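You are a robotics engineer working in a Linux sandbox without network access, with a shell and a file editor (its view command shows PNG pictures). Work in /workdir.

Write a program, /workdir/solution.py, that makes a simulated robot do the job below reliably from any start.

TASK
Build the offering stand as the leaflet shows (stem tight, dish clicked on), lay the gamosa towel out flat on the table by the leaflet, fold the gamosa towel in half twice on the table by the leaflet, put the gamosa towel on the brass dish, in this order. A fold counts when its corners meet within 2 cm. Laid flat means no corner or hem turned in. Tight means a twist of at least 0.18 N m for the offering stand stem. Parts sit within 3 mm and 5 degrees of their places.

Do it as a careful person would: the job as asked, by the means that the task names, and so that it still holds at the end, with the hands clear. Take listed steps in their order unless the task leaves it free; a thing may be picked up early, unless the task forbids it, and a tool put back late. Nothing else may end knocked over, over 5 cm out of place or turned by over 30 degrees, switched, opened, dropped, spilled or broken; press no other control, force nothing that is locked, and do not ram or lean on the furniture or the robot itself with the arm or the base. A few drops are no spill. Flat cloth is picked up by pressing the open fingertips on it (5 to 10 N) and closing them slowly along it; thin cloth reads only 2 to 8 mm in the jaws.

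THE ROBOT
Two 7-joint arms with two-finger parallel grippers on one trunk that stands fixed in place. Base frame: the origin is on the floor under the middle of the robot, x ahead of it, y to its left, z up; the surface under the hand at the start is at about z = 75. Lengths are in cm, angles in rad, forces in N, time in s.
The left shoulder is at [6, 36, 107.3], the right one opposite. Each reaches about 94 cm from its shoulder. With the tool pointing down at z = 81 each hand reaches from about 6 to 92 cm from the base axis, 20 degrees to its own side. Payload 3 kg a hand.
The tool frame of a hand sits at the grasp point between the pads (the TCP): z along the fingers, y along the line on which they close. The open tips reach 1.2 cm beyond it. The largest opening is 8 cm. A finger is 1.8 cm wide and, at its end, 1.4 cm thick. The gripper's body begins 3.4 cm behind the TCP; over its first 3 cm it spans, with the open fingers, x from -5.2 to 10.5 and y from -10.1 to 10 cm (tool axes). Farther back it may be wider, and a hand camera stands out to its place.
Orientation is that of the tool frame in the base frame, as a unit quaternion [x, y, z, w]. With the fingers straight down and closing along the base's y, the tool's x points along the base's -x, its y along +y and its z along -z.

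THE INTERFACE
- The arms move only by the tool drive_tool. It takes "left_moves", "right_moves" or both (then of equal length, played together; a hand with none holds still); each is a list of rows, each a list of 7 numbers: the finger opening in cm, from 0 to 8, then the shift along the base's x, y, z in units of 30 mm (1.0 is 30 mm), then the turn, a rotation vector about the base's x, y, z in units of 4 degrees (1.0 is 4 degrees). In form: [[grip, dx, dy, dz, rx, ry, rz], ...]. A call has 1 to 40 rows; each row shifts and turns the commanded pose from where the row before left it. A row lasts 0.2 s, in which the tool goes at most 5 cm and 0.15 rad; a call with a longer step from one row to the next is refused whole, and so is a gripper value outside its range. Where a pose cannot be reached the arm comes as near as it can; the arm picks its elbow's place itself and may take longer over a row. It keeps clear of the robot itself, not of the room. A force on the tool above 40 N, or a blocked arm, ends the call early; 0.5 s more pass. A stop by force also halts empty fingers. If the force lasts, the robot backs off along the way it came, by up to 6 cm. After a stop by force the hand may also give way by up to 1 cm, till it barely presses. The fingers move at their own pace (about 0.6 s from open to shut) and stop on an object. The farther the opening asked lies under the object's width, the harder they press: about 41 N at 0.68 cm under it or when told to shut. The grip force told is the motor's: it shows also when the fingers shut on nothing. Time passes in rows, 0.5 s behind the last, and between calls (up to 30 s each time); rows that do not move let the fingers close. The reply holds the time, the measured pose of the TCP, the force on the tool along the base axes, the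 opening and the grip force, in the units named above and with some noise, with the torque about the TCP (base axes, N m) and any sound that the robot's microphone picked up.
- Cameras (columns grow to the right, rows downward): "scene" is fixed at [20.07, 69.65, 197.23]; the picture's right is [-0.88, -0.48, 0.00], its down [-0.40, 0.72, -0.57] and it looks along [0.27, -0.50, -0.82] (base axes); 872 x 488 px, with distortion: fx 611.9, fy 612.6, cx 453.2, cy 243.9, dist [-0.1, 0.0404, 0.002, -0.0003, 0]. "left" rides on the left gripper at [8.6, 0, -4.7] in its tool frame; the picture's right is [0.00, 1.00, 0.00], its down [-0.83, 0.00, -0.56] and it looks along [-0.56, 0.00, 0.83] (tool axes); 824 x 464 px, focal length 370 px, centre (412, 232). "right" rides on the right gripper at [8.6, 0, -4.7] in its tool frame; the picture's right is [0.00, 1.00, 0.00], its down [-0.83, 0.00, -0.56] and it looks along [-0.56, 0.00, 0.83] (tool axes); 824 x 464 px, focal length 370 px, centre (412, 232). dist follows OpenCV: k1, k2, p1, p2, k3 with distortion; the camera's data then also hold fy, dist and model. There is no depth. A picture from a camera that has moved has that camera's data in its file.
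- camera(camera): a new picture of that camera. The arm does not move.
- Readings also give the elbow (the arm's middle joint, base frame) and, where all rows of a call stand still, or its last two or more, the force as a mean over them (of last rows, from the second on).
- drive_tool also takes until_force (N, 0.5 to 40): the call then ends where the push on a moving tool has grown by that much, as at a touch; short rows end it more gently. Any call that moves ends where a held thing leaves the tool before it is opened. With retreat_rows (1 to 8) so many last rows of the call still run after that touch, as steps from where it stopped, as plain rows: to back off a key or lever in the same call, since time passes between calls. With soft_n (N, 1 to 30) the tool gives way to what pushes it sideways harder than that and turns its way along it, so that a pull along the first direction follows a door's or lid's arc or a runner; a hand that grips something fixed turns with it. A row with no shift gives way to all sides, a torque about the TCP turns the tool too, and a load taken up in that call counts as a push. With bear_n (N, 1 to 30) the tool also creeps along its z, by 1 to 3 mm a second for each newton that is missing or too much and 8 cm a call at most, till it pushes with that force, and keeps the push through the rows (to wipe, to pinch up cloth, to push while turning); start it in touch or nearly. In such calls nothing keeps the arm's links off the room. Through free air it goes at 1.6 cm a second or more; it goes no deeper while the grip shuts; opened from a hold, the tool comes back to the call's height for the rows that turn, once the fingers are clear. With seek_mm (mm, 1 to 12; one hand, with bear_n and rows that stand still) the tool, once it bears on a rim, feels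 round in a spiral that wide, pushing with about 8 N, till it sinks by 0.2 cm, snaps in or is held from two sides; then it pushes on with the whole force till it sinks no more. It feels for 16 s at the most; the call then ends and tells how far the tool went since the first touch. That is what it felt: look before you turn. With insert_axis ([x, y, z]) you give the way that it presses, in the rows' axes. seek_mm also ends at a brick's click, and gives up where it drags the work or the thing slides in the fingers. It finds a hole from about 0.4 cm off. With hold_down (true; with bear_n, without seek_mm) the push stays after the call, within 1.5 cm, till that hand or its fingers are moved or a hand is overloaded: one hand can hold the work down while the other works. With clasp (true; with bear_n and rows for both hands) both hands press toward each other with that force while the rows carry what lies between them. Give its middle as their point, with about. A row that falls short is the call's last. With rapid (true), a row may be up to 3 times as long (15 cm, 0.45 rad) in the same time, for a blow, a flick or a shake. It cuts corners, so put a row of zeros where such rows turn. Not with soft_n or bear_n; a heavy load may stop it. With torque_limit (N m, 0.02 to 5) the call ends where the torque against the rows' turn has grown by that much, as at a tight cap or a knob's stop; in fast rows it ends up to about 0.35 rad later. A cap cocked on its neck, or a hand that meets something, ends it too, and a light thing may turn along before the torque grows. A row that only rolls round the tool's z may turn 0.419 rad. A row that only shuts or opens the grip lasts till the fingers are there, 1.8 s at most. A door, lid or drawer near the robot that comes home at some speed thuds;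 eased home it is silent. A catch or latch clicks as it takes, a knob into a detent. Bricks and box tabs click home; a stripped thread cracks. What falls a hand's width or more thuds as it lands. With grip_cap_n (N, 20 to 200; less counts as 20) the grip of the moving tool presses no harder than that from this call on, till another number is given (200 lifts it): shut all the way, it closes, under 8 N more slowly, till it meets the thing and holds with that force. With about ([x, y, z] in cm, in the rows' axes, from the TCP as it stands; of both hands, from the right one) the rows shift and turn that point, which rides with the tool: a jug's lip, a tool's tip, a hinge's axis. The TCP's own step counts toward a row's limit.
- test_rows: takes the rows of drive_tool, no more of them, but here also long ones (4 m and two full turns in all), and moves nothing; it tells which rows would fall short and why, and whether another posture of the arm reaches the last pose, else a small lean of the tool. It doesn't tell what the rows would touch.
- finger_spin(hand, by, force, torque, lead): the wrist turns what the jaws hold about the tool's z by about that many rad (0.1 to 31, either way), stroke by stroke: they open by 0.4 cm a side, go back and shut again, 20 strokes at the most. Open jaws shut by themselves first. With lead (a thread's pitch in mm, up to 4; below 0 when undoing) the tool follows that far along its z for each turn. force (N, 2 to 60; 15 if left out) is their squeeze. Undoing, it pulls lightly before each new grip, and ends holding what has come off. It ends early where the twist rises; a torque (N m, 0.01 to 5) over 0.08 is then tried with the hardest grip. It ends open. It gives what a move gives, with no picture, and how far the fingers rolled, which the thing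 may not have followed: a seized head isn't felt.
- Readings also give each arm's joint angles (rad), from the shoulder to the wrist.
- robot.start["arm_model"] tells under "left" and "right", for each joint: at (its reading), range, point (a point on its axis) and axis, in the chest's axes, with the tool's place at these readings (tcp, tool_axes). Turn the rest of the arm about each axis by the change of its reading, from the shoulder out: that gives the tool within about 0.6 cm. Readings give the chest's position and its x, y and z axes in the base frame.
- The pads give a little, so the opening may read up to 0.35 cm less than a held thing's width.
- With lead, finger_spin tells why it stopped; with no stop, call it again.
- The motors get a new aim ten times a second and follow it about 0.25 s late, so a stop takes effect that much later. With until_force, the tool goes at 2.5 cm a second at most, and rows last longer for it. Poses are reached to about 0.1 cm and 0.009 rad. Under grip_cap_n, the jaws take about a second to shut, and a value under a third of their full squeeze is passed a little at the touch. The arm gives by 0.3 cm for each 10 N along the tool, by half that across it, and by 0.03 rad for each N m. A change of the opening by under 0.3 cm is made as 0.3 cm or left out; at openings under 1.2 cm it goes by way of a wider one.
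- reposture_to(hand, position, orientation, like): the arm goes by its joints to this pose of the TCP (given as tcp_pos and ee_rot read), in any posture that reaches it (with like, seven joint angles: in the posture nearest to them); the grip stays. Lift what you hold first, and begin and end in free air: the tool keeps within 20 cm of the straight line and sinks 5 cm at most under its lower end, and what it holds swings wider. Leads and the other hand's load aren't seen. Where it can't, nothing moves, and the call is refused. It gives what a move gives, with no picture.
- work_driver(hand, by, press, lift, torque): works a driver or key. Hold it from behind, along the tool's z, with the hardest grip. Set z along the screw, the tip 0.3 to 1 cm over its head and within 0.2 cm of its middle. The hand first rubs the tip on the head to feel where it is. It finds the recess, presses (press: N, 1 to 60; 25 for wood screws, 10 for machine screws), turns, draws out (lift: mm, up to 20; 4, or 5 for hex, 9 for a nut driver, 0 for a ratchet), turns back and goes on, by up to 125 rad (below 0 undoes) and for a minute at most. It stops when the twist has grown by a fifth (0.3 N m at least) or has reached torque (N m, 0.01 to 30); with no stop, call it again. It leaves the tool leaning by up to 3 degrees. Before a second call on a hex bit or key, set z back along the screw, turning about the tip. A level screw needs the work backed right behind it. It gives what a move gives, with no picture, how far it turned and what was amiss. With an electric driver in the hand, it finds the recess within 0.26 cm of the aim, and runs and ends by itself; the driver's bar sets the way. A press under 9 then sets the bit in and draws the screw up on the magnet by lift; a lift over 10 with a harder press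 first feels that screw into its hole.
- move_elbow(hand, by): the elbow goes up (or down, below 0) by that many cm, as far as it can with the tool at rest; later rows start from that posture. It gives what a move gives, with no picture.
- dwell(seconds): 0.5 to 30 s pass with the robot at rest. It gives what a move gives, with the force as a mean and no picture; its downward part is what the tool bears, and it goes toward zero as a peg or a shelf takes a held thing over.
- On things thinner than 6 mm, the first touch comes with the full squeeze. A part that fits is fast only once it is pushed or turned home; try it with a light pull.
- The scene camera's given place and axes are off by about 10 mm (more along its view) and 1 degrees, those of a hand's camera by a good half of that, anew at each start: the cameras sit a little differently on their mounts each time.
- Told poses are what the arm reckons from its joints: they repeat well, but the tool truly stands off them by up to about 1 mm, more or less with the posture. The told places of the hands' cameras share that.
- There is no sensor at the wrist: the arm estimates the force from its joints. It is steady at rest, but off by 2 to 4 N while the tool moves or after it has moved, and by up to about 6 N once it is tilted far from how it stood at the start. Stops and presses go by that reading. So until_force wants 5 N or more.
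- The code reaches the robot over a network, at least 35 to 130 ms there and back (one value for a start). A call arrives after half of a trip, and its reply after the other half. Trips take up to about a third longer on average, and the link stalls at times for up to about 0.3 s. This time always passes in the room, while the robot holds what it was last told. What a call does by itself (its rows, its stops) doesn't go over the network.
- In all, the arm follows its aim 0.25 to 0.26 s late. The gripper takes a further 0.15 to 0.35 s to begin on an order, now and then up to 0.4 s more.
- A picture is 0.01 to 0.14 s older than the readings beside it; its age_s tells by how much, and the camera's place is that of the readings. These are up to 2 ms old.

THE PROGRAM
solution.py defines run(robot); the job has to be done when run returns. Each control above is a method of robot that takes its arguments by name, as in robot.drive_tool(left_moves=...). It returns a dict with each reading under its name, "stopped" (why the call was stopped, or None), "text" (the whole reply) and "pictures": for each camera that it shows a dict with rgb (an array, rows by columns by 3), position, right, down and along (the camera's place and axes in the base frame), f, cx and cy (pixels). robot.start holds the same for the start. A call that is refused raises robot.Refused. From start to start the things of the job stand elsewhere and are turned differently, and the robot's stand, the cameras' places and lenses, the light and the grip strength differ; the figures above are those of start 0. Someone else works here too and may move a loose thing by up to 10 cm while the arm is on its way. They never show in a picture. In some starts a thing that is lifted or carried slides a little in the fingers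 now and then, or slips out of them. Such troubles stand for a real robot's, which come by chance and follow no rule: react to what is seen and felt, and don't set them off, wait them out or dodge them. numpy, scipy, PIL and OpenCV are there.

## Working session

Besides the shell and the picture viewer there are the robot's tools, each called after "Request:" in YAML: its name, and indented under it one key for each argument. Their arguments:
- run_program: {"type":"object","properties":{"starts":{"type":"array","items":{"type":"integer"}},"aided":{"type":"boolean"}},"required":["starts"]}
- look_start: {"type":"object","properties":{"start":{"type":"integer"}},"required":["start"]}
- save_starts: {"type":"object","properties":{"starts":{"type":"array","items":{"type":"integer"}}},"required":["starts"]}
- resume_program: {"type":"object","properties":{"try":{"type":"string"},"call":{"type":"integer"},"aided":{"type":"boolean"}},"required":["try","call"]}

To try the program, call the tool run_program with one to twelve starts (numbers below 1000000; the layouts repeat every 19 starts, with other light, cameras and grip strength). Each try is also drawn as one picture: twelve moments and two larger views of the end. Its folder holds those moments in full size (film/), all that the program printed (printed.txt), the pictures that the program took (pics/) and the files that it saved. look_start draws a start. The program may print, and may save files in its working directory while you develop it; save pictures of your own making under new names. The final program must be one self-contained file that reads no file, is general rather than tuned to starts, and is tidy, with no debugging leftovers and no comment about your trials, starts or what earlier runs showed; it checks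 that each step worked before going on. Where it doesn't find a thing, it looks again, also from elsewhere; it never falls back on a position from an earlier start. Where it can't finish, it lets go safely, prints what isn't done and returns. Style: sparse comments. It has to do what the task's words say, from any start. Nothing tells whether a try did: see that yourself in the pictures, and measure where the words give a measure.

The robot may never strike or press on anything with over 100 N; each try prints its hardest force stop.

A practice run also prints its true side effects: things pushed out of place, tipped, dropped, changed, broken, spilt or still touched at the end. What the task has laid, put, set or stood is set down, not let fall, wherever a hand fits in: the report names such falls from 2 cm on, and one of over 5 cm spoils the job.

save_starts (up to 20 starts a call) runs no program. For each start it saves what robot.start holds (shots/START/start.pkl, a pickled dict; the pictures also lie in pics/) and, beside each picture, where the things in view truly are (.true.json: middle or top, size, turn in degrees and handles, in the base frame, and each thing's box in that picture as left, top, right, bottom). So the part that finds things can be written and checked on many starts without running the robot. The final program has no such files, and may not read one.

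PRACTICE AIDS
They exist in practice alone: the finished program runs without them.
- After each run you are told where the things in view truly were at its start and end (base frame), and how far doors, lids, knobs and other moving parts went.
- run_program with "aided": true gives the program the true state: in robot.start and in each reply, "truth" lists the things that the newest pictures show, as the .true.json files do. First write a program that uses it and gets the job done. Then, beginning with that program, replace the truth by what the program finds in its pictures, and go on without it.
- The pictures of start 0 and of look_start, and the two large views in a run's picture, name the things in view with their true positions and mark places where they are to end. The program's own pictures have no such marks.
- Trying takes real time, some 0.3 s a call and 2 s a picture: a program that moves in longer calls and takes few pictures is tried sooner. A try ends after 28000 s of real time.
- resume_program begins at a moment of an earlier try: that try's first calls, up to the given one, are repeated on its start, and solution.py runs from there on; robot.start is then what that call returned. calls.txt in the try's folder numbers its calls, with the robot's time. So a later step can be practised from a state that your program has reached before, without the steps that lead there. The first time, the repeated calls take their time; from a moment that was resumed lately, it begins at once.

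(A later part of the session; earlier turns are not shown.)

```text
 W333 02 draw_out -1.7,1.3,73.9 -3.0,4.1,74.1 -4.4,5.0,73.5 -3.7,6.0,74.0 0.26 78.1  SPREAD 5.1/5.1 c0.37 tc27.0,-41.1@143:1.0 out25.7,-42.1 top26.6,-41.0 chk1.4 
 W347 04 offer 38.4,-21.2,95.6 26.3,-40.6,91.7 25.4,-42.1,91.7 25.4,-40.5,92.0 0.33 97.1  PAIRS 1.0 1.6 
END real 973 cpu 20 drive_ 259/845s camera 57/63s repost 9/19s test_r 20/6s dwell 4/11s move_e 4/3s robot 652

start 178: the program ran to its end; ended at 1186 s after 609 calls; force stops 0; side effects: xo towel is still touched; picture: runs/129_start178/film.png
truly, at the start (base frame, cm): offering stand foot middle [54.1, -35.2, 80.3], turned -89.0 degrees; petal ring middle [42.5, -23.0, 75.6], turned 6.0 degrees; silver collar middle [40.3, -33.6, 76.0], turned 2.0 degrees; offering stand stem middle [36.5, -42.3, 77.4], turned -161.0 degrees; brass dish middle [54.0, -9.0, 76.7], turned -90.0 degrees; gamosa towel middle [47.5, 21.8, 76.9], its own corners [[41.2, 25.7, 76.1], [41.1, 12.8, 78.3], [50.0, 7.1, 76.1], [53.4, 26.9, 75.1]], 28% lying open; table by the leaflet top [54.5, -5.0, 75.0], turned -90.0 degrees; brass dish top [54.0, -9.0, 76.5], turned -90.0 degrees; offering stand leaflet middle [80.0, -5.0, 88.3], turned -90.0 degrees
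truly, at the end (base frame, cm): offering stand foot middle [55.1, -34.6, 80.3], turned -124.0 degrees; brass dish middle [55.1, -34.6, 91.8], turned -123.0 degrees; gamosa towel middle [48.2, 14.4, 76.3], its own corners [[51.3, 3.7, 76.2], [47.5, 34.3, 80.5], [49.5, 19.8, 75.4], [48.3, -7.7, 75.1]], 46% lying open; table by the leaflet top [54.5, -5.0, 75.0], turned -90.0 degrees; brass dish top [55.1, -34.6, 91.5], turned -123.0 degrees; chair middle [68.0, 45.1, 45.9], turned -4.0 degrees
.4R0.3> curl12.2,15.0:1.0 p0.00 <11.7,14.9L1.0 12.9,22.7R0.3> curl11.5,15.1:1.0 p0.32 span34.6/0.26/0.41 
 W268 58 lay 24.4,-4.0,75.1 21.8,36.5,75.4 2.5,37.4,75.7 2.8,-1.5,76.4 0.84 77.7  <> ot2,-2L <> Could not lay the towel flat: the corner was lost from sight.
<> ot2,-2L <> Could not lay the towel flat: the corner was lost from sight.
<> ot3,-2L <> curl4.3,-1.3:0.9 p0.00 <> curl2.3,-3.0:1.0 p0.23 SHUF <> ot28,4L p0.29 SHUF <> ot8,6R p0.20 <5.8,20.6L0.9> curl5.8,20.3:1.0 <6.1,20.4L1.0 7.6,28.5R0.3> curl6.0,20.1:1.0 p0.26 span31.7/0.20/0.26 
 W377 05 lay 21.3,22.2,75.2 27.9,0.9,75.9 2.5,0.4,76.4 2.0,29.7,75.2 0.71 78.4  <28.1,0.7R0.9> ot2,-0L <> p0.23 p0.35 span32.1/0.23/0.41 
 W413 07 lay 21.5,26.5,75.2 27.5,3.3,75.9 2.0,0.9,75.1 0.1,32.1,75.3 0.75 77.8  <27.5,3.0R1.0> ot2,1L <27.1,3.2R0.9 26.2,12.2L0.3> curl27.2,3.1:1.0 p0.20 <9.1,10.1L0.9> curl9.1,10.4:1.0 <9.3,10.2L0.9 9.9,18.6R0.3> curl9.1,10.4:1.0 p0.26 span35.1/0.17/0.29 
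 W461 10 lay 3.7,-2.5,76.0 -0.4,37.6,75.9 25.9,40.5,75.1 28.7,0.5,76.6 1.0 76.6  <25.8,40.7L1.0 3.1,-2.8L1.0 -0.6,38.1R0.9 29.6,-0.1R0.8> b0.15 b0.00 b0.50 b0.09 UNB30,-0 <25.9,40.7L1.0 3.1,-2.9L0.9 -0.6,38.1R0.9 29.7,-0.1R0.9> p0.26/0.26 
 W501 13 fold_across 3.1,5.3,76.2 2.7,5.2,75.1 29.3,4.6,75.7 28.3,5.8,76.7 0.52 76.7  PAIRS 1.2 1.9 tc3.0,4.9@90:1.0 out29.5,4.8 top29.3,4.8 chk0.3 out2.7,5.1 top3.0,5.1 chk0.6 tc-3.9,4.7@47:1.0 
 W512 13 draw_out -3.5,5.0,75.3 -2.5,5.2,72.7 15.5,-13.3,75.7 15.5,-11.7,76.7 0.51 76.7  PAIRS 1.9 2.8 c0.29 
  !call 524 a pose was out of reach [('l', [9.5, 16.0, 77.3], 4.47)] ['left hand out of reach, approached as far as the arm can: row 4 (row 4: the arm would meet the other arm; short by 0.3 cm and 0.0 rad)']

  !call 529 a pose was out of reach [('l', [9.5, 16.0, 77.0], 4.47)] ['left hand out of reach, approached as far as the arm can: row 3 (row 3: the arm would meet the other arm; short by 0.3 cm and 0.0 rad)']

  !call 534 a pose was out of reach [('l', [9.5, 16.0, 77.0], 4.47)] ['left hand out of reach, approached as far as the arm can: row 2 (row 2: the arm would meet the other arm; short by 0.3 cm and 0.0 rad)']
Starting over with the towel: a pose was out of reach.
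<> ot16,-13R p0.23 SHUF <> ot6,15L p0.35 SHUF <> ot13,16L p0.23 SHUF <> ot11,14L p0.00 Could not lay the towel flat: the corner was not caught.
<9.7,14.3L0.6> ot10,14L <10.1,14.5L0.8> curl9.7,14.0:1.0 p0.26 CAP

END real 1929 cpu 37 drive_ 463/1699s camera 77/75s repost 17/40s test_r 26/8s dwell 14/42s move_e 12/21s robot 1186

start 179: the program ran to its end; ended at 316 s after 260 calls; force stops 4, the hardest at 40 N; side effects: none; picture: runs/129_start179/film.png
truly, at the start (base frame, cm): offering stand foot middle [53.9, -29.9, 80.3], turned -87.0 degrees; petal ring middle [39.5, -19.8, 75.6], turned 3.0 degrees; silver collar middle [40.3, -27.2, 76.0], turned -9.0 degrees; offering stand stem middle [39.0, -37.1, 77.4], turned -150.0 degrees; brass dish middle [54.0, -4.0, 76.7], turned -90.0 degrees; gamosa towel middle [47.5, 26.8, 76.9], its own corners [[41.3, 30.7, 76.1], [41.1, 17.8, 78.3], [50.0, 12.0, 76.1], [53.4, 31.8, 75.1]], 28% lying open; table by the leaflet top [54.5, 0.0, 75.0], turned -90.0 degrees; brass dish top [54.0, -4.0, 76.5], turned -90.0 degrees; offering stand leaflet middle [80.0, 0.0, 88.3], turned -90.0 degrees
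truly, at the end (base frame, cm): offering stand foot middle [53.9, -29.9, 80.3], turned -87.0 degrees; petal ring middle [53.9, -30.0, 82.0], turned 5.0 degrees; silver collar middle [54.0, -29.9, 83.6], turned -5.0 degrees; offering stand stem middle [43.1, -37.4, 77.4], turned -108.0 degrees; brass dish middle [54.0, -4.0, 76.7], turned -90.0 degrees; gamosa towel middle [47.5, 26.8, 76.9], its own corners [[41.3, 30.7, 76.1], [41.1, 17.8, 78.3], [50.0, 12.0, 76.1], [53.4, 31.8, 75.1]], 28% lying open; table by the leaflet top [54.5, 0.0, 75.0], turned -90.0 degrees; brass dish top [54.0, -4.0, 76.5], turned -90.0 degrees

  !call 32 it slipped out of the fingers [('r', [6.9, -19.8, 84.5], 3.37)] []
Could not put the petal ring on the rod: it slipped out of the fingers.

  !call 87 it slipped out of the fingers [('r', [7.7, -27.2, 85.6], 0.0)] []
Could not put the silver collar on the rod: it slipped out of the fingers.

  !call 150 it slipped out of the fingers [('r', [6.0, -36.0, 91.0], 0.03)] []
Could not put the stem on the rod: it slipped out of the fingers.

  !call 172 the arm met something [('r', [14.4, -38.8, 81.8], 7.56)] []
Could not put the stem on the rod: the arm met something.

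  !call 194 the arm met something [('r', [14.3, -38.9, 81.8], 7.56)] []
Could not put the stem on the rod: the arm met something.

  !call 216 the arm met something [('r', [14.4, -38.9, 81.8], 7.56)] []
Could not put the stem on the rod: the arm met something.

  !call 238 the arm met something [('r', [14.4, -38.8, 81.8], 7.56)] []
Could not put the stem on the rod: the arm met something.
Not done: put the stem on the rod, and what follows it.

END real 389 cpu 35 drive_ 134/241s camera 59/54s repost 11/23s test_r 56/24s robot 316

start 180: the program ran to its end; ended at 1149 s after 629 calls; force stops 0; side effects: xo towel is still touched; picture: runs/129_start180/film.png
truly, at the start (base frame, cm): offering stand foot middle [50.0, -35.5, 80.3], turned -90.0 degrees; petal ring middle [35.0, -22.3, 75.6], turned 8.0 degrees; silver collar middle [35.6, -31.8, 76.0], turned -3.0 degrees; offering stand stem middle [31.3, -43.0, 77.4], turned -171.0 degrees; brass dish middle [49.0, -9.0, 76.7], turned -90.0 degrees; gamosa towel middle [42.5, 21.8, 76.9], its own corners [[36.3, 25.7, 76.1], [36.1, 12.8, 78.3], [45.0, 7.0, 76.1], [48.4, 26.8, 75.1]], 28% lying open; table by the leaflet top [49.5, -5.0, 75.0], turned -90.0 degrees; brass dish top [49.0, -9.0, 76.5], turned -90.0 degrees; offering stand leaflet middle [75.0, -5.0, 88.3], turned -90.0 degrees
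truly, at the end (base frame, cm): brass dish middle [50.2, -35.4, 91.7], turned -105.0 degrees; gamosa towel middle [50.1, 15.3, 95.5], its own corners [[44.1, 33.1, 86.4], [50.4, -1.4, 87.1], [45.0, -2.4, 104.9], [44.8, 29.2, 104.4]], 26% lying open; table by the leaflet top [49.5, -5.0, 75.0], turned -90.0 degrees; brass dish top [50.2, -35.4, 91.5], turned -105.0 degrees; offering stand leaflet middle [75.0, -5.0, 88.3], turned -90.0 degrees


  !call 376 a pose was out of reach [('l', [12.3, 12.6, 87.4], 0.38), ('r', [1.4, 1.4, 87.0], 0.26)] ['right hand out of reach, approached as far as the arm can: row 1 (row 1: the arm would meet the other arm; short by 0.7 cm and 0.035 rad)']

  !call 381 a pose was out of reach [('l', [12.2, 12.7, 87.6], 0.38), ('r', [1.4, 1.4, 87.0], 0.26)] ['right hand out of reach, approached as far as the arm can: row 1 (row 1: the arm would meet the other arm; short by 0.6 cm and 0.035 rad)']
Starting over with the towel: a pose was out of reach.

  !call 382 the arm met something [('l', [12.2, 12.7, 87.6], 0.38), ('r', [1.4, 1.4, 87.0], 0.26)] ['left hand out of reach, approached as far as the arm can: row 1 (row 1: the arm would meet the other arm; short by 0.9 cm and 0.017 rad)', 'right hand out of reach, approached as far as the arm can: row 1 (row 1: the arm would meet the other arm; short by 0.9 cm and 0.052 rad)']
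<> ot11,-12R p0.23 SHUF <18.5,1.7R0.7> ot18,2R <18.0,1.6R1.0> curl17.8,2.5:1.0 p0.17 
  !call 419 a pose was out of reach [('r', [17.9, 16.3, 101.7], 8.0)] ['right hand out of reach, approached as far as the arm can: row 15 (row 15: the arm would meet the other arm; short by 2.4 cm and 0.035 rad)']
<> p0.32 TO <> p0.00 TO <> Could not lay the towel flat: no second corner showed.

 W455 08 drop_off 14.2,13.6,75.8 15.1,32.5,75.2 11.2,36.8,75.1 28.7,11.6,76.5 0.3 82.3  <> ot28,10R p0.26 <> p0.00 TO <> p0.17 TO <> Could not lay the towel flat: no second corner showed.

  !call 510 a pose was out of reach [('r', [18.0, 18.6, 101.5], 5.97)] ['right hand out of reach, approached as far as the arm can: row 1 (row 1: the arm would meet the other arm; short by 3.3 cm and 0.0 rad)']

 W519 12 drop_off 17.9,43.8,77.1 25.8,12.8,75.1 15.9,14.0,75.6 11.6,33.1,76.8 0.31 81.1  <> ot29,12R p0.46 
  !call 538 a pose was out of reach [('r', [18.0, 17.8, 101.4], 7.95)] ['right hand out of reach, approached as far as the arm can: row 15 (row 15: the arm would meet the other arm; short by 0.7 cm and 0.017 rad)']
<> p0.23 TO <10.4,17.4L0.8> curl10.1,17.3:1.0 <10.8,17.5L0.6 10.6,25.5R0.3> curl10.3,17.3:1.0 p0.29 span31.6/0.32/0.32 
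 W595 17 lay 2.4,0.5,76.5 3.2,34.7,75.4 11.7,37.9,75.2 27.3,3.6,75.9 0.67 79.7  <11.5,37.9L0.9 27.2,3.0R0.8> ot2,0L <26.8,3.4R0.4 24.0,10.6L0.3> p0.23 <12.4,14.1L0.9> curl12.7,13.8:1.0 <12.7,13.9L0.9> curl13.1,13.6:1.0 p0.23 CAP

END real 1921 cpu 37 drive_ 448/1652s camera 79/83s repost 14/41s test_r 55/24s dwell 9/24s move_e 24/55s robot 1149

start 184: the program ran to its end; ended at 1089 s after 647 calls; force stops 2, the hardest at 40 N; side effects: none; picture: runs/129_start184/film.png
truly, at the start (base frame, cm): offering stand foot middle [61.3, -19.3, 80.3], turned -89.0 degrees; petal ring middle [42.3, -7.1, 75.6], turned 2.0 degrees; silver collar middle [42.7, -18.5, 76.0], turned -10.0 degrees; offering stand stem middle [43.9, -27.8, 77.4], turned -175.0 degrees; brass dish middle [59.0, 6.0, 76.7], turned -90.0 degrees; gamosa towel middle [52.5, 36.8, 76.9], its own corners [[46.3, 40.7, 76.1], [46.1, 27.8, 78.3], [55.0, 22.0, 76.1], [58.4, 41.8, 75.1]], 28% lying open; table by the leaflet top [59.5, 10.0, 75.0], turned -90.0 degrees; brass dish top [59.0, 6.0, 76.5], turned -90.0 degrees; offering stand leaflet middle [85.0, 10.0, 88.3], turned -90.0 degrees
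truly, at the end (base frame, cm): offering stand foot middle [63.4, -18.3, 80.3], turned -133.0 degrees; petal ring middle [63.5, -18.3, 82.0], turned -42.0 degrees; silver collar middle [63.4, -18.3, 83.6], turned -54.0 degrees; brass dish middle [63.4, -18.3, 91.8], turned -120.0 degrees; gamosa towel middle [49.0, 27.4, 75.7], its own corners [[45.4, 4.7, 77.7], [41.6, 28.3, 75.3], [45.5, 52.6, 76.4], [63.7, 15.7, 75.7]], 54% lying open; table by the leaflet top [59.5, 10.0, 75.0], turned -90.0 degrees; brass dish top [63.4, -18.3, 91.5], turned -120.0 degrees
w 2: the arm would meet the other arm; short by 0.3 cm and 0.0 rad)']

  !call 400 a pose was out of reach [('l', [6.4, 19.8, 76.4], 4.49)] ['left hand out of reach, approached as far as the arm can: row 2 (row 2: the arm would meet the other arm; short by 0.3 cm and 0.0 rad)']
Starting over with the towel: a pose was out of reach.
<19.0,-8.1R1.0> ot19,-8R p0.00 p0.23 SHUF <> ot4,-0R 
  !call 439 the arm met something [('l', [4.4, 3.1, 76.3], 4.39)] []

  !call 440 the arm met something [('l', [4.4, 3.1, 76.3], 2.34)] []
p1.19 <11.4,10.1L0.9 6.8,18.4R0.7> <11.4,10.1L0.9 6.6,18.2R0.7> curl11.1,10.4:0.9 p0.33 span39.9/0.92/0.33 
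 W483 08 lay 7.9,-5.3,77.7 4.1,18.3,75.3 8.0,42.6,76.4 26.2,5.7,75.7 0.54 77.7  <26.3,5.7R1.0 4.0,18.4R1.0> ot7,-6L <> Could not lay the towel flat: the corner was lost from sight.
<26.3,5.7R1.0 4.1,18.3R1.0> ot7,-6L <> Could not lay the towel flat: the corner was lost from sight.
<26.3,5.8R1.0 4.1,18.4R1.0> ot7,-6L <> Could not lay the towel flat: the corner was lost from sight.
<26.3,5.8R1.0 4.1,18.3R1.0> ot7,-6L <> Could not lay the towel flat: the corner was lost from sight.
<26.3,5.8R1.0 4.1,18.4R1.0> ot7,-6L <> Could not lay the towel flat: the corner was lost from sight.
<26.3,5.8R1.0 4.1,18.3R1.0> ot7,-6L <> Could not lay the towel flat: the corner was lost from sight.
<26.3,5.8R1.0 4.0,18.4R1.0> ot7,-6L <> Could not lay the towel flat: the corner was lost from sight.
<26.3,5.8R1.0 4.0,18.4R1.0> ot7,-6L <> Could not lay the towel flat: the corner was lost from sight.
<4.0,18.4R1.0 26.3,5.8R1.0> ot7,-6L <> Could not lay the towel flat: the corner was lost from sight.
<4.0,18.4R1.0 26.3,5.7R1.0> ot7,-6L <> Could not lay the towel flat: the corner was lost from sight.
<26.3,5.8R1.0 4.0,18.4R1.0> ot7,-6L <> Could not lay the towel flat: the corner was lost from sight.
<26.3,5.7R1.0 4.1,18.3R1.0> ot7,-6L <> Could not lay the towel flat: the corner was lost from sight.
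<26.3,5.8R1.0 4.0,18.4R1.0> ot7,-6L <> Could not lay the towel flat: the corner was lost from sight.
<26.3,5.7R1.0 4.0,18.4R1.0> ot7,-6L <> Could not lay the towel flat: the corner was lost from sight.
<26.3,5.7R1.0 4.1,18.4R1.0> ot7,-6L <> Could not lay the towel flat: the corner was lost from sight.
<26.4,5.7R1.0 4.0,18.4R1.0> ot7,-6L <> Could not lay the towel flat: the corner was lost from sight.
Not done: lay the towel flat, and what follows it.

END real 1506 cpu 50 drive_ 438/1223s camera 96/95s repost 46/65s test_r 46/17s dwell 7/20s move_e 14/25s robot 1088

start 187: the program ran to its end; ended at 1159 s after 578 calls; force stops 1, the hardest at 40 N; side effects: xo towel is still touched; picture: runs/129_start187/film.png
truly, at the start (base frame, cm): offering stand foot middle [60.4, -29.3, 80.3], turned -91.0 degrees; petal ring middle [44.4, -16.3, 75.6], turned 20.0 degrees; silver collar middle [46.2, -27.7, 76.0], turned 2.0 degrees; offering stand stem middle [45.3, -37.3, 77.4], turned -168.0 degrees; brass dish middle [59.0, -4.0, 76.7], turned -90.0 degrees; gamosa towel middle [52.5, 26.8, 76.9], its own corners [[46.2, 30.7, 76.1], [46.1, 17.8, 78.3], [55.0, 12.1, 76.1], [58.4, 31.9, 75.1]], 28% lying open; table by the leaflet top [59.5, 0.0, 75.0], turned -90.0 degrees; brass dish top [59.0, -4.0, 76.5], turned -90.0 degrees; offering stand leaflet middle [85.0, 0.0, 88.3], turned -90.0 degrees
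truly, at the end (base frame, cm): offering stand foot middle [61.9, -28.6, 80.3], turned -95.0 degrees; brass dish middle [61.9, -28.6, 91.8], turned -140.0 degrees; gamosa towel middle [45.7, 4.9, 75.4], its own corners [[34.5, 7.1, 74.8], [35.6, 7.5, 74.9], [33.8, 6.0, 75.4], [33.4, 6.6, 74.6]], 28% lying open; table by the leaflet top [59.5, 0.0, 75.0], turned -90.0 degrees; brass dish top [61.9, -28.6, 91.5], turned -140.0 degrees; offering stand leaflet middle [85.0, 0.0, 88.3], turned -90.0 degrees
5,6.4,73.3 -3.6,5.5,74.6 0.52 76.7  PAIRS 0.8 1.6 c0.28 
  !call 310 a pose was out of reach [('l', [6.3, 19.9, 77.2], 4.5)] ['left hand out of reach, approached as far as the arm can: row 5 (row 5: the arm would meet the other arm; short by 0.3 cm and 0.0 rad)']

  !call 315 a pose was out of reach [('l', [6.3, 19.9, 77.2], 4.5)] ['left hand out of reach, approached as far as the arm can: row 3 (row 3: the arm would meet the other arm; short by 0.3 cm and 0.0 rad)']

  !call 320 a pose was out of reach [('l', [6.4, 19.9, 77.1], 4.5)] ['left hand out of reach, approached as far as the arm can: row 3 (row 3: the arm would meet the other arm; short by 0.3 cm and 0.0 rad)']
Starting over with the towel: a pose was out of reach.
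<19.5,-7.8R0.9> ot20,-7R p0.00 p0.28 SHUF <20.2,3.1R0.9 9.6,19.5R0.6> ot19,3R <20.0,3.8R0.7 17.6,12.7L0.4> curl18.2,4.1:0.9 p0.23 <14.1,12.5R0.9> p0.28 TO <25.0,11.2R0.9> p0.29 TO <24.8,12.3R1.0 26.5,20.6L0.7> Could not lay the towel flat: no second corner showed.

 W398 09 drop_off 15.8,20.2,75.1 14.4,28.1,77.3 18.8,41.6,75.1 25.2,12.6,75.2 0.29 81.0  <25.1,12.7R1.0> ot25,13R <24.9,12.8R0.9 25.7,21.3L0.4> p0.28 <8.0,11.1R0.8> p0.50 TO <12.4,13.7L0.9 26.7,9.0R0.8> <12.5,13.7L0.9 12.8,22.4R0.3> 
  !call 441 it slipped out of the fingers [('r', [15.5, 15.6, 78.8], 0.0)] []
p0.00 <10.4,16.3L0.5> p0.35 span32.9/0.30/0.36 
 W473 13 lay 27.6,38.5,75.3 27.0,-2.6,75.2 2.9,-0.7,75.1 2.1,37.3,75.4 0.9 77.3  <27.2,-2.6R1.0 2.0,37.4R1.0> ot27,-2R <2.4,37.1R0.9 2.6,29.0L0.3> curl2.4,37.2:1.0 p0.28 <> Could not lay the towel flat: the corner was lost from sight.
<27.5,-2.1R1.0 1.1,38.7R1.0 26.9,39.9L1.0 2.0,-1.1L0.7> b-0.25 b0.15 b0.15 b0.18 
 W504 15 smooth 27.2,39.5,75.1 27.6,-1.8,75.2 2.3,-2.0,75.1 1.2,39.4,75.2 0.97 76.2  <27.6,-2.0R1.0 2.2,-2.3L1.0 27.1,39.5L1.0 1.2,39.5R1.0> p0.25/0.22 
 W532 16 fold_across 30.6,7.1,75.1 30.6,8.0,75.3 4.9,5.1,75.2 4.1,5.3,75.1 0.5 77.3  PAIRS 0.8 0.9 tc5.4,5.1@97:1.0 out29.6,7.6 top29.5,8.2 chk0.6 out4.4,5.2 top5.3,5.3 chk1.1 tc-3.5,5.6@59:1.0 
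 W542 17 draw_out 17.9,-8.5,75.1 18.3,-7.8,75.3 -3.6,5.7,74.3 -3.6,6.3,72.9 0.5 76.8  PAIRS 0.8 1.5 c0.28 
  !call 556 the arm met something [('l', [8.6, 18.6, 76.4], 1.39)] []
l0.62 A[ 2.1 -2.2] D[ 2.4 -2.2] out4.1,0.6 top4.3,0.6 tc5.4,-0.5@98:1.0 chk1.7 
 W574 19 packet 4.2,0.7,75.1 4.3,1.9,75.1 5.0,-0.4,75.4 4.1,-0.6,75.1 0.27 77.0  SPREAD 2.5/2.5 CAP

END real 1933 cpu 31 drive_ 433/1699s camera 77/82s repost 15/51s test_r 28/9s dwell 9/25s move_e 16/26s robot 1159
```

```bash
cd /workdir/dev; ls -lt --time-style=+%H:%M e*.py x_*.py | awk '{print $6,$7,$5}' | tr '\n' ';'; echo; ls ../runs | awk -F_ '{print $1}' | uniq -c | awk '{printf "%s:%s ",$2,$1}'; echo; head -c 600 ../runs/129_start175/calls.txt; sed -n 360,366p ../runs/129_start175/calls.txt | cut -c1-300; cat t_s.py t_z.py
```

```text
16:44 x_dry.py 3562;16:33 x_hook.py 2113;16:33 x_tow.py 2385;16:33 x_dry1.py 564;14:52 x_scan.py 3852;14:48 x_scan2.py 1922;14:14 x_lay.py 2361;13:03 x_full.py 532;12:48 x_e4.py 214;12:48 x_snap.py 650;11:59 x_res.py 3300;11:59 x_res_old.py 2067;11:04 x_e3.py 223;11:04 x_once.py 261;10:54 x_v.py 146;10:54 x_s1.py 1323;10:31 x_s.py 2943;10:19 x_e1.py 248;09:30 x_e2.py 354;03:48 x_stand.py 1049;02:42 x_collect.py 734;02:28 x_survey_old.py 923;02:23 e36.py 440;02:18 e35.py 972;02:08 e34.py 646;02:04 e32.py 733;01:58 e33.py 714;01:53 e31.py 618;01:49 e30.py 1953;01:45 e29.py 1914;01:41 e28.py 1644;01:35 e27.py 1057;01:31 e26.py 1024;01:26 e25.py 869;01:22 e24.py 898;01:16 e23.py 378;01:13 e22.py 767;01:07 e21.py 727;01:05 e20.py 566;01:01 e19.py 1172;00:58 e18.py 738;00:55 e17.py 1291;00:50 e16.py 1109;00:47 e15.py 1006;00:43 e14.py 1022;00:31 e13.py 744;00:27 e11.py 1375;00:22 e12.py 887;00:09 e9.py 528;00:01 e10.py 769;23:54 e8.py 716;23:48 e7.py 1368;23:41 e6.py 896;23:34 e5.py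 947;23:27 e4.py 1204;23:24 e3.py 834;23:19 e2.py 935;23:16 e1.py 890;
002:1 003:1 004:1 005:1 006:1 007:1 008:1 009:1 010:1 011:1 012:1 013:1 014:1 015:1 016:1 017:1 018:1 019:1 020:1 021:1 022:1 023:1 024:1 025:1 026:1 027:1 028:1 029:1 030:1 031:1 032:1 033:1 034:1 035:1 036:1 037:1 038:1 039:1 040:1 041:1 042:1 043:1 044:1 045:1 046:1 047:4 048:10 049:2 050:5 051:4 052:1 053:1 054:1 055:1 056:1 057:1 058:1 059:1 060:1 061:1 062:1 063:1 064:1 065:1 066:1 067:1 068:1 069:1 070:1 071:1 072:1 073:1 074:1 075:1 076:1 077:1 078:1 079:1 080:1 081:1 082:1 083:1 084:1 085:1 086:1 087:1 088:1 089:1 090:1 091:1 092:1 093:1 094:1 095:1 096:1 097:1 098:1 099:1 100:1 101:1 102:1 103:1 104:1 105:1 106:1 107:1 108:1 109:1 110:1 111:1 112:4 113:8 114:1 115:1 116:1 117:1 118:12 119:12 120:7 121:3 122:5 123:6 124:12 125:7 126:6 127:8 128:12 129:12 
1 1.6 s drive_tool
2 1.6 s camera
3 1.7 s camera
4 3.5 s drive_tool
5 3.5 s camera
6 3.6 s camera
7 6.0 s drive_tool
8 6.0 s camera
9 6.1 s camera
10 9.4 s drive_tool
11 9.5 s camera
12 9.5 s camera
13 11.7 s drive_tool
14 11.8 s camera
15 11.8 s camera
16 16.7 s reposture_to
17 19.6 s test_rows
18 21.0 s drive_tool
19 21.0 s camera
20 21.1 s test_rows
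21 22.7 s drive_tool
22 22.7 s camera
23 25.3 s drive_tool
24 25.4 s camera
25 26.4 s drive_tool
26 28.1 s drive_tool
27 28.9 s drive_tool
28 30.7 s drive_tool
29 31.4 s drive_tool
30 34.6 s drive_tool
31 34.6 s camera
32 35.4 s drive_tool
33 36360 615.6 s drive_tool
361 616.6 s drive_tool
362 618.9 s drive_tool
363 619.8 s drive_tool
364 621.7 s drive_tool
365 622.6 s move_elbow
366 623.4 s move_elbow
exec(open('offl.py').read())
for d in sys.argv[1:]:
    L=pickle.load(open(glob.glob('../runs/%s*'%d)[0]+'/log.pkl','rb'))
    nm=lambda e:(e['by'][1] if e['by'][0] in('gaze','overhead') else e['by'][0])
    i0=[i for i,e in enumerate(L) if nm(e)=='spread'][0]
    print(d,' '.join('%d:%s'%(i,{'spread':'S','pinch_corner':'p'+e['hand'][0],'second_corner':'2'}.get(nm(e),nm(e)[:6])) for i,e in enumerate(L) if i>=i0))
exec(open('offl.py').read())
# t_z.py cols box RUN:idx,idx ...   (box = x0,y0,x1,y1,z)
ims=[]; st=float(os.environ.get('ST',.08)); x0,y0,x1,y1,z=map(float,sys.argv[2].split(','))
for a in sys.argv[3:]:
    r,ii=a.split(':'); L=load(glob.glob('../runs/%s*'%r.replace('/','_start'))[0])
    for i in ii.split(','):
        e=L[int(i)]
        P=grid((x0,y0),(x1,y1),st); c,ok=e['view'].sample(at(P,z),464); im=u8(255*(c/255)**1.5).copy()
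        if 'gamosa towel' in e['truth'] and 'own_corners' in e['truth']['gamosa towel']:
          for n,p in zip('CBAD',tru(e,'towel','own_corners')):
            q=tuple(int(v) for v in ((p[:2]-(x0,y0))/st)[::-1]); cv2.circle(im,q,2,(0,0,255),-1); cv2.putText(im,n,q,0,.5,(0,200,255),1)
        cv2.putText(im,'%s:%s'%(r,i),(3,14),0,.5,(255,255,0),1); ims.append(im)
mont(ims,int(sys.argv[1]))
```

```bash
cd /workdir/runs; for r in $(ls -d 0[2-9]* | head -90); do p=$r/printed.txt; [ -s $p ] && grep -iE -m2 'two.layer|both layers|double|fold ?2|second fold' $p | cut -c1-160 | sed "s/^/$r: /"; done | head -30; cd ../dev; grep -l -iE 'fold2|fold_2|second' e*.py x_*.py
```

```text
e16.py
e17.py
e2.py
e24.py
e34.py
e35.py
e6.py
e7.py
e9.py
x_res.py
x_res_old.py
x_s.py
x_tow.py
```

```bash
cd /workdir/dev; for i in 13 14 15 16 17 18 19; do echo "## e$i"; cat e$i.py | cut -c1-220; done; cd ../runs; for r in 017 018 019 020 021 022 023 024; do echo "# $r"; cut -c1-200 $r*/printed.txt | head -7; done
```

```text
## e13
def run(robot):
    g = Rig(robot); g.truth=robot.start
    rad=math.radians; h='left'
    g.move(h,[55,20,95],down(0))
    spots=[(x,y) for y in (30,22,14,6) for x in (52,59,66)]
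    tests=[(3,2,7),(3,6,7),(3,12,7),(4,2,7),(4,8,7),(4,16,7),(5,2,7),(5,10,7),(2,3,7),(3,6,4),(3,6,10),(3,6,14)]
    for p,(gap,n,f) in zip(spots,tests):
        print('--',p,gap,n,f)
        w=pinch2(g,h,p,down(0),gap=gap,seq=slow(gap,n),f=f,uf=5)
        hold(g,h,0,2)
        g.move(h,g.pos(h)+[0,0,2.5],step=1); print('  RES',g.last[h+'_finger_gap'],g.last[h+'_grip_force'])
        g.shot(h)
        g.move(h,[*p,76.8],step=1)
        g.move(h,grip=gap);  g.move(h,[*p,82])
    g.move('left',*g.view('left',[60,18,75],45,rad(0),rad(10)),grip=8); tw(g,'left')
## e14
def run(robot):
    g = Rig(robot); g.truth=robot.start
    rad=math.radians
    k=tw(g,'left'); e=1.5
    R=down(0)
    pl=k[2,:2]+[e,-3.5]; pr=k[3,:2]+[e,3.5]
    g.move('left',[*pl,90],R); g.move('right',[*pr,105],R)
    pinch2(g,'left',pl,R,gap=4,seq=[4,2.5,0,0]); g.move('left',[*pl,77],step=1)
    pinch2(g,'right',pr,R,gap=4,seq=[4,2.5,0,0]); g.move('right',[*pr,77],step=1)
    tl=k[1,:2]+[-e,-3.5]; trr=k[0,:2]+[-e,3.5]
    def path(a,b,ts): return [([*(a+(b-a)*(1-math.cos(t))/2),77+9.5*math.sin(t)],R) for t in ts]
    ts=np.linspace(0,math.pi,11)
    move2(g,path(pl,tl,ts[1:6]),path(pr,trr,ts[1:6]),step=1.5); tw(g); g.shot('left')
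    move2(g,path(pl,tl,ts[6:9]),path(pr,trr,ts[6:9]),step=1.5); tw(g); g.shot('left')
    move2(g,path(pl,tl,ts[9:]),path(pr,trr,ts[9:]),step=1.5); tw(g); g.shot('left')
    both(g,4,4,2); tw(g,'left')
    move2(g,[([*tl,85],R)],[([*trr,85],R)],step=1.5); tw(g,'left')
    g.move('right',[g.pos('right')[0],g.pos('right')[1],108]); g.move('right',[45,-20,110])
    overview(g)
## e15
def run(robot):
    g = Rig(robot); g.truth=robot.start
    rad=math.radians
    k=tw(g,'left')
    R=down(rad(-90))
    pl=k[2,:2]+[1.8,-2]; pr=k[3,:2]+[2.6,2]
    g.move('left',[*pl,90],R); g.move('right',[*pr,105],R)
    pinch2(g,'left',pl,R,gap=4,seq=[4,2.5,0,0]); g.move('left',[*pl,77],step=1); g.shot('left')
    pinch2(g,'right',pr,R,gap=4,seq=[4,2.5,0,0]); g.move('right',[*pr,77],step=1); g.shot('right')
    tl=pl+[21,0]; trr=pr+[20.2,0]
    def path(a,b,ts): return [([*(a+(b-a)*(1-math.cos(t))/2),77+9.5*math.sin(t)],R) for t in ts]
    ts=np.linspace(0,math.pi,11)
    move2(g,path(pl,tl,ts[1:6]),path(pr,trr,ts[1:6]),step=1.5); tw(g,'left'); g.shot('right')
    move2(g,path(pl,tl,ts[6:]),path(pr,trr,ts[6:]),step=1.5); tw(g,'left'); g.shot('right')
    both(g,4,4,2); tw(g,'left'); g.shot('right')
    move2(g,[([*tl,85],R)],[([*trr,85],R)],step=1.5); tw(g,'left'); g.shot('right')
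    g.move('right',[g.pos('right')[0],g.pos('right')[1],108]); g.move('right',[45,-20,110])
    overview(g)
## e16
def run(robot):
    g = Rig(robot); g.truth=robot.start
    rad=math.radians
    k=tw(g,'left'); e=1.5
    R=down(0)
    pl=k[2,:2]+[e,-3.5]; pr=k[3,:2]+[e,3.5]
    g.move('left',[*pl,90],R); g.move('right',[*pr,105],R)
    pinch2(g,'left',pl,R,gap=4,seq=[4,2.5,0,0]); g.move('left',[*pl,77],step=1)
    pinch2(g,'right',pr,R,gap=4,seq=[4,2.5,0,0]); g.move('right',[*pr,77],step=1)
    yl,yr=pl[1]-.3,pr[1]+.3
    def go(*pts,step=1.5): move2(g,[([x,yl,z],R) for x,z in pts],[([x,yr,z],R) for x,z in pts],step=step)
    go((52,90),(50,103)); g.call('dwell',seconds=1); tw(g)
    go((48,102),(52,98.5)); tw(g); g.shot('left')
    go((66,87)); k=tw(g); g.shot('left'); g.shot('right')
    tl=k[1,:2]+[e,-3.5]; trr=k[0,:2]+[e,3.5]
    xm=(tl[0]+trr[0])/2
    go((xm+7,85),(xm+3,82)); tw(g);g.shot('left'); g.shot('right')
    move2(g,[([tl[0],yl,77.5],R)],[([trr[0],yr,77.5],R)],step=1.5); tw(g,'left'); g.shot('right')
    unpinch(g,'left'); unpinch(g,'right'); tw(g,'left'); g.shot('right')
    g.move('right',[g.pos('right')[0],g.pos('right')[1],108]); g.move('right',[45,-20,110])
    overview(g,(55,18,75))
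## e17
def run(robot):
    g = Rig(robot); g.truth=robot.start
    rad=math.radians
    k=tw(g,'left'); e=2.6/2**.5
    L=down(rad(-45)); R=down(rad(45))
    pl=k[2,:2]+[e,-e]; pr=k[3,:2]+[e,e]
    g.move('left',[*pl,90],L); g.move('right',[*pr,105],R)
    pinch2(g,'left',pl,L,gap=4,seq=[4,2.5,0,0]); g.move('left',[*pl,78],step=1); g.shot('left')
    pinch2(g,'right',pr,R,gap=4,seq=[4,2.5,0,0]); g.move('right',[*pr,78],step=1); tw(g,'right')
    yl,yr=pl[1]-.3,pr[1]+.3
    def go(*pts,step=1.5): move2(g,[([x,yl,z],L) for x,z in pts],[([x,yr,z],R) for x,z in pts],step=step)
    go((50,90),(44,103)); g.call('dwell',seconds=1); tw(g)
    go((44,101),(54,95)); tw(g); g.shot('left')
    go((65,86)); k=tw(g); g.shot('left'); g.shot('right')
    tl=k[1,:2]+[e,-e]; trr=k[0,:2]+[e,e]
    xm=(tl[0]+trr[0])/2
    go((xm+7,85),(xm+3,82)); k=tw(g);g.shot('left'); g.shot('right')
    tl=k[1,:2]+[e,-e]; trr=k[0,:2]+[e,e]; s=((tl+trr)/2)[1]-(yl+yr)/2
    move2(g,[([tl[0],yl+s,77.2],L)],[([trr[0],yr+s,77.2],R)],step=1.5); tw(g,'left'); g.shot('right')
    both(g,4,4,2); tw(g,'left'); g.shot('right')
    move2(g,[(g.pos('left')+[0,0,8],L)],[(g.pos('right')+[0,0,8],R)],step=1.5)
    g.move('right',[g.pos('right')[0],g.pos('right')[1],108]); g.move('right',[45,-20,110])
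    overview(g,(55,18,75))
## e18
def run(robot):
    g = Rig(robot); g.truth=robot.start
    rad=math.radians; g.grip['left']=g.grip['right']=0
    e=2.6/2**.5
    L=down(rad(-45)); R=down(rad(45))
    tension(g)
    k=tw(g,'left')
    tl=k[1,:2]+[e,-e]; trr=k[0,:2]+[e,e]; u=(tl-trr)/np.linalg.norm(tl-trr); w=np.linalg.norm(g.pos('left')-g.pos('right'))
    m=(tl+trr)/2+[0.8,0]
    move2(g,[([*(m+u*w/2),77.4],L)],[([*(m-u*w/2),77.4],R)],step=1.5); tw(g,'left'); g.shot('right')
    unpinch2(g,tl,trr,76.55); tw(g,'left'); g.shot('right')
    move2(g,[(g.pos('left')+[0,0,8],L)],[(g.pos('right')+[0,0,8],R)],step=1.5); tw(g,'left'); g.shot('right')
    g.move('right',[g.pos('right')[0],g.pos('right')[1],108]); g.move('right',[45,-20,110])
    overview(g,(55,18,75))
## e19
MODE='%s'
def run(robot):
    g = Rig(robot); g.truth=robot.start
    rad=math.radians; h='left'
    g.move('right',*g.view('right',[57,10,85],40,rad(60),rad(50)),grip=8)
    if MODE=='along': R=down(0); p=np.array([57,33.]); gap=5
    else: R=down(rad(-90)); p=np.array([57,35.]); gap=5
    g.move(h,[*p,90],R)
    pinch2(g,h,p,R,gap=gap,seq=[gap,gap/2,0,0]); g.move(h,[*p,80],step=1); tw(g,h); g.shot('right')
    g.move(h,way=[([57,28,95],R),([57,24,110],R),([57,28,120],R)],step=2); tw(g); g.shot('right')
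    g.move(h,way=[([57,36,117],R),([57,24,109],R)],step=2); tw(g); g.shot('right')
    g.move(h,way=[([57,8,95],R)],step=2); k=tw(g); g.shot('right')
    y=(k[0,1]+k[3,1])/2
    g.move(h,way=[([57,y-14,90],R),([57,y-7,83],R)],step=1.5); k=tw(g,h);  g.shot('right')
    y=(k[0,1]+k[3,1])/2-(4 if MODE=='along' else 2)
    g.move(h,[57,y-(2 if MODE=='along' else 0),77.8],step=1.5); tw(g,h)
    g.move(h,[57,y-(2 if MODE=='along' else 0),75],step=.4,until_force=5)
    d=2/3/4 if MODE=='along' else 0
    r=g.call('drive_tool',left_moves=[[float(s),0,d,0,0,0,0] for s in np.linspace(0,gap,5)[1:]]); g.grip[h]=gap; brief(r,h); tw(g,h)
    overview(g,(57,20,75),30)
# 017
[-0.211, 0.068, -0.023, 2.33, -0.002, 0.737, -3.375] [0.642, 0.548, 0.223, 1.511, -0.122, 1.262, 0.019]
   -> stopped in row 12 (right hand): the force on the tool changed by as mu right [53.99, 21.91, 76.41] gap 2.44
   #  | [53.98, 21.97, 76.38] [2.3, 3.6, 6.0] [-0.33, 0.17, 0.11] 0.0 25.3 {'clock': 282.8}
   =>   [58.07, 42.01, 108.05] [-1.7, -0.8, 0.3] 0.15 [58.0, 10.05, 107.99] [1.0, 1.2, 0.8] 0.0
   W [[61.0, 21.3, 76.0], [56.0, 43.6, 85.9], [57.3, 42.6, 105.3], [52.6, 32.6, 75.1]] 0.22 top 107.9
   =>   [71.99, 36.03, 108.02] [-2.4, 0.6, 0.0] 0.15 [72.03, -0.05, 108.01] [1.2, 1.9, 1.3] 0.0
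   W [[60.6, 27.1, 75.8], [72.7, 41.2, 86.2], [71.3, 36.7, 105.2], [66.2, 40.0, 75.1]] 0.2 top 107.9
# 018
inset 2 gap 2.5 [2.5, 2.5, 2.5, np.float64(2.2), np.float64(1.9), np.float64(1.6), np.float64(1.3), 0, 0, 0]
   -> stopped in row 7 (right hand): the force on the tool changed by as muc right [53.84, 21.86, 76.39] gap 2.44
   #  | [53.9, 21.93, 76.36] [0.9, 0.5, 7.8] [-0.21, 0.04, 0.04] 0.15 1.0 {'clock': 286.9}
[[63.7, 13.6, 76.0], [57.1, 47.3, 72.6], [55.1, 48.3, 92.1], [52.0, 21.1, 75.1]]
0.0
[[63.7, 13.6, 76.0], [57.1, 47.2, 72.6], [55.1, 48.4, 92.1], [51.8, 21.2, 75.1]]
   #  | [53.82, 21.87, 76.5] [2.1, -0.2, -0.2] [-0.1, 0.32, 0.02] 2.52 0.0 {'clock': 290.7}
# 019
   -> stopped in row 6 (right hand): the force on the tool changed by as muc right [54.27, 22.16, 76.4] gap 3.55
   #  | [54.32, 22.19, 76.38] [1.9, 1.6, 6.6] [-0.08, 0.12, -0.06] 0.0 32.8 {'clock': 285.0}
2.5 3.5 0.0
   W [[63.7, 13.6, 76.1], [57.1, 47.3, 72.6], [55.1, 48.4, 92.1], [51.3, 21.7, 75.1]] 0.4 top 94.9
   -> stopped in row 7 (right hand): the force on the tool changed by as muc right [53.83, 23.48, 76.39] gap 3.51
   #  | [53.84, 23.51, 76.35] [0.2, 0.7, 8.1] [-0.25, -0.02, 0.0] 0.15 2.1 {'clock': 300.4}
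   -> stopped in row 2 (right hand): the held thing left the tool; the comma right [53.81, 23.44, 77.95] gap 0.07
# 020
-- (52, 30) 3 2 7
   -> stopped in row 6 (left hand): the force on the tool changed by as much left [52.07, 29.96, 76.36] gap 3.0
   #  | [52.1, 29.94, 76.34] [-2.1, 1.1, 7.1] [0.03, -0.24, 0.11] 0.0 32.5 {'clock': 351.5}
   #  | [52.1, 29.94, 76.34] [-2.2, 1.2, 7.1] [0.02, -0.25, 0.11] 0.0 32.7 {'clock': 352.4}
  RES 0.0 31.8
-- (59, 30) 3 6 7
   -> stopped in row 7 (left hand): the force on the tool changed by as much left [59.02, 30.05, 76.38] gap 3.0
# 021
   W [[72.7, -3.5, 75.1], [72.1, 38.0, 75.1], [46.1, 36.8, 75.3], [46.5, -2.4, 75.1]] 0.98 top 76.6
   -> stopped in row 6 (left hand): the force on the tool changed by as much left [47.68, 33.3, 76.38] gap 4.0
   #  | [47.66, 33.33, 76.37] [-0.2, -0.4, 6.6] [0.14, 0.03, -0.02] 0.22 42.2 {'clock': 354.3}
   -> stopped in row 7 (right hand): the force on the tool changed by as muc right [47.99, 1.18, 76.42] gap 4.0
   #  | [47.96, 1.33, 76.4] [1.2, 4.2, 7.5] [-0.11, 0.02, 0.01] 0.22 42.0 {'clock': 362.6}
   =>   [59.1, 33.46, 86.49] [-1.9, -15.4, -0.9] 0.22 [59.47, 1.02, 86.56] [-0.8, 16.6, 0.2] 0.22
   W [[72.6, -3.5, 75.1], [70.9, 38.0, 75.1], [57.2, 34.8, 84.2], [57.8, 0.3, 83.6]] 0.53 top 86.6
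# 022
   W [[72.7, -3.5, 75.1], [72.1, 38.0, 75.1], [46.1, 36.8, 75.3], [46.5, -2.4, 75.1]] 0.98 top 76.6
   -> stopped in row 7 (left hand): the force on the tool changed by as much left [47.93, 34.9, 76.37] gap 4.0
   #  | [47.91, 34.79, 76.38] [-1.0, 1.0, 4.8] [0.06, -0.09, -0.02] 0.22 42.2 {'clock': 357.1}
   -> stopped in row 7 (right hand): the force on the tool changed by as muc right [49.14, -0.35, 76.36] gap 4.0
   #  | [49.12, -0.33, 76.34] [3.0, -0.1, 7.5] [-0.03, 0.05, 0.11] 0.26 42.1 {'clock': 366.8}
   =>   [58.34, 34.77, 86.49] [-3.1, -0.8, 0.0] 0.22 [59.25, -0.35, 86.42] [0.4, 0.8, -0.1] 0.26
   W [[71.1, -4.1, 75.1], [70.6, 37.4, 75.1], [58.3, 36.7, 85.2], [58.2, -2.1, 84.2]] 0.53 top 86.9
# 023
   W [[72.7, -3.5, 75.1], [72.1, 38.0, 75.1], [46.1, 36.8, 75.3], [46.5, -2.4, 75.1]] 0.98 top 76.6
   -> stopped in row 6 (left hand): the force on the tool changed by as much left [47.64, 33.28, 76.42] gap 4.0
   #  | [47.65, 33.25, 76.41] [-2.5, 0.6, 3.6] [-0.04, -0.3, 0.01] 0.26 18.1 {'clock': 361.7}
   -> stopped in row 7 (right hand): the force on the tool changed by as muc right [48.04, 1.11, 76.37] gap 4.0
   #  | [48.01, 1.27, 76.38] [2.1, 3.0, 6.2] [0.1, 0.21, 0.02] 0.22 42.1 {'clock': 371.2}
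   =>   [49.97, 33.0, 103.01] [-3.4, -1.9, -0.5] 0.26 [49.97, 1.31, 103.03] [1.5, 2.2, -0.1] 0.22
   W [[50.0, -3.7, 82.8], [53.7, 36.2, 80.0], [48.1, 33.1, 100.0], [47.6, 0.6, 101.9]] 0.2 top 103.4
# 024
   W [[72.7, -3.5, 75.1], [72.1, 38.0, 75.1], [46.1, 36.8, 75.3], [46.5, -2.4, 75.1]] 0.98 top 76.6
   -> stopped in row 7 (left hand): the force on the tool changed by as much left [47.99, 35.02, 76.38] gap 4.0
   #  | [47.97, 34.99, 76.38] [-1.2, 0.4, 6.6] [0.05, -0.09, -0.04] 0.22 41.9 {'clock': 354.4}
   -> stopped in row 6 (right hand): the force on the tool changed by as muc right [48.28, -0.51, 76.41] gap 4.0
   #  | [48.34, -0.46, 76.41] [-0.8, 1.5, 7.6] [-0.15, 0.04, 0.08] 0.18 42.0 {'clock': 363.5}
   W [[71.9, -3.8, 75.1], [71.0, 37.9, 75.1], [46.0, 36.7, 77.8], [46.7, -1.6, 75.5]] 0.89 top 77.8
   =>   [43.99, 34.74, 103.01] [-2.6, -1.0, -1.2] 0.22 [44.0, -0.26, 102.98] [2.0, 1.5, -0.5] 0.18
```

```bash
cd /workdir/dev; python3 t_s.py 129_start171 129_start172 129_start173 129_start174 129_start175 129_start176 129_start177 129_start178 129_start184 129_start187 129_start180; cat offl.py
```

```text
129_start171 43:S 44:pl 45:2 46:2 47:pr 48:pr 49:S 50:pl 51:2 52:pr 53:pr 54:S 55:pl 56:pr 57:S 58:fold_a 59:folded 60:folded 61:fold_a 62:folded 63:folded 64:folded 65:S 66:fetch 67:S 68:S 69:S 70:S 71:S 72:S 73:2 74:S 75:pl 76:S 77:pl
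129_start172 37:S 38:pl 39:2 40:2 41:pr 42:S 43:S 44:fold_a 45:folded 46:folded 47:fold_a 48:folded 49:folded 50:folded
129_start173 36:S 37:pl 38:2 39:2 40:pr 41:pr 42:pr 43:pr 44:S 45:pl 46:2 47:2 48:pr 49:pr 50:S 51:S 52:fold_a 53:folded 54:folded 55:fold_a 56:folded 57:folded 58:folded
129_start174 36:S 37:pl 38:2 39:pr 40:S 41:pl 42:pr 43:S 44:fold_a 45:folded 46:folded 47:fold_a 48:S 49:S 50:pl 51:2 52:pr 53:S 54:pl 55:pr 56:S 57:pl 58:2 59:2 60:2 61:S 62:pl 63:S 64:pl 65:2 66:pr 67:S 68:pl 69:2 70:2 71:pr 72:S 73:pl
129_start175 43:S 44:pl 45:2 46:2 47:pr 48:pr 49:S 50:S 51:fold_a 52:folded 53:folded 54:S 55:S 56:2 57:2 58:pr 59:pr 60:pr 61:pr 62:S 63:pl 64:2 65:2 66:2 67:S 68:S 69:2 70:2 71:2 72:S 73:S 74:pl 75:pl 76:pl
129_start176 50:S 51:pl 52:2 53:2 54:pr 55:pr 56:S 57:fold_a 58:folded 59:folded 60:S 61:S 62:2 63:2 64:2 65:pr 66:S 67:pl 68:S 69:pl 70:S 71:pl 72:S 73:pl 74:S 75:pl 76:S 77:pl 78:S 79:pl 80:S 81:pl 82:S 83:pl 84:S 85:pl 86:S 87:pl 88:S 89:pl 90:S 91:pl 92:S 93:pl 94:S 95:pl 96:S 97:pl
129_start177 36:S 37:pl 38:2 39:2 40:pr 41:pr 42:S 43:fold_a 44:folded 45:folded 46:fold_a 47:folded 48:folded 49:folded
129_start178 37:S 38:pl 39:2 40:2 41:pr 42:pr 43:S 44:pl 45:S 46:pl 47:S 48:pl 49:pl 50:S 51:S 52:2 53:pr 54:S 55:pl 56:S 57:pl 58:2 59:pr 60:S 61:S 62:fold_a 63:folded 64:folded 65:S 66:S 67:S 68:S 69:S 70:pl
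129_start184 42:S 43:pl 44:2 45:pr 46:S 47:fold_a 48:S 49:pl 50:pr 51:S 52:fold_a 53:folded 54:folded 55:S 56:S 57:2 58:pr 59:S 60:pl 61:S 62:pl 63:S 64:pl 65:S 66:pl 67:S 68:pl 69:S 70:pl 71:S 72:pl 73:S 74:pl 75:S 76:pl 77:S 78:pl 79:S 80:pl 81:S 82:pl 83:S 84:pl 85:S 86:pl 87:S 88:pl 89:S 90:pl
129_start187 36:S 37:pl 38:2 39:2 40:pr 41:S 42:fold_a 43:folded 44:folded 45:S 46:S 47:pl 48:2 49:2 50:2 51:S 52:pl 53:2 54:2 55:pr 56:pr 57:S 58:pl 59:pr 60:S 61:S 62:fold_a 63:folded 64:folded 65:fold_a 66:folded
129_start180 42:S 43:pl 44:2 45:2 46:pr 47:pr 48:S 49:S 50:fold_a 51:folded 52:folded 53:S 54:S 55:pl 56:2 57:2 58:2 59:S 60:2 61:2 62:2 63:S 64:2 65:2 66:pr 67:S 68:pl 69:2 70:pr
import pickle,sys,time,glob,json,os
SRC='/workdir/dev/src/'
exec(''.join(open(f).read() for f in sorted(glob.glob(SRC+'[a-p]_*.py'))))
np.set_printoptions(precision=2,suppress=True,linewidth=200)
class Fake:
    start={}
def fake_rig(): return Rig(Fake())
def put(rig,h,pos,rot): rig.state={**rig.state,h+'_tcp_pos':pos,h+'_ee_rot':Rotation.from_matrix(rot).as_quat()}
def mont(ims,cols,out='/workdir/tmp/a.png'):
    H=max(i.shape[0] for i in ims); W=max(i.shape[1] for i in ims); L=[]
    for i in ims:
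        b=np.zeros((H+2,W+2,3),np.uint8); b[:i.shape[0],:i.shape[1]]=i if i.ndim==3 else i[...,None]; L.append(b)
    while len(L)%cols: L.append(L[0]*0)
    cv2.imwrite(out,np.vstack([np.hstack(L[i:i+cols]) for i in range(0,len(L),cols)])[...,::-1])
def load(d):
    L=pickle.load(open(d+'/log.pkl','rb'))
    for e in L:
        v=View.__new__(View); v.__dict__.update(e['view']); v.raw=cv2.imdecode(e['png'],1); v.rebalance(e['balance']); e['view']=v
    return L
def tru(e,name,key='centre'): return np.array([t for n,t in e['truth'].items() if n.endswith(name)][0][key])
def u8(a): return np.clip(a,0,255).astype(np.uint8)
def draw(s,views,z=75.1,corners=None,extra=()):
    c,ok=views[0].sample(at(s.points,z)); a=u8(c*(.5+.5*ok[...,None])).copy()
    cs,_=cv2.findContours(s.mask.astype(np.uint8),cv2.RETR_LIST,cv2.CHAIN_APPROX_NONE); cv2.drawContours(a,cs,-1,(0,200,0),1)
    P=lambda p: tuple(int(round(x)) for x in ((p[:2]-s.points[0,0])/s.STEP)[::-1])
    for k in (s.corners(.2) if corners is None else corners):
        cv2.line(a,P(k.tip),P(k.tip+4*k.hem),(0,0,255),1); cv2.line(a,P(k.tip),P(k.tip+3*k.end),(0,255,255),1)
        cv2.putText(a,'%.2f%s'%(k.score,'?RL'[k.side]),P(k.tip-2*k.inward),0,.45,(255,255,0),1)
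    for p in extra: cv2.circle(a,P(p),2,(255,0,255),-1)
    return a
def oldview(f):
    j=json.load(open(f.replace('.png','.json'))); j['rgb']=cv2.imread(f)[...,::-1]; rig=fake_rig(); rig.adopt_frame(np.array([42.5,0]),0)
    rig.left.balance=np.array([1,1,1.06]); return View(j,rig.left)
```

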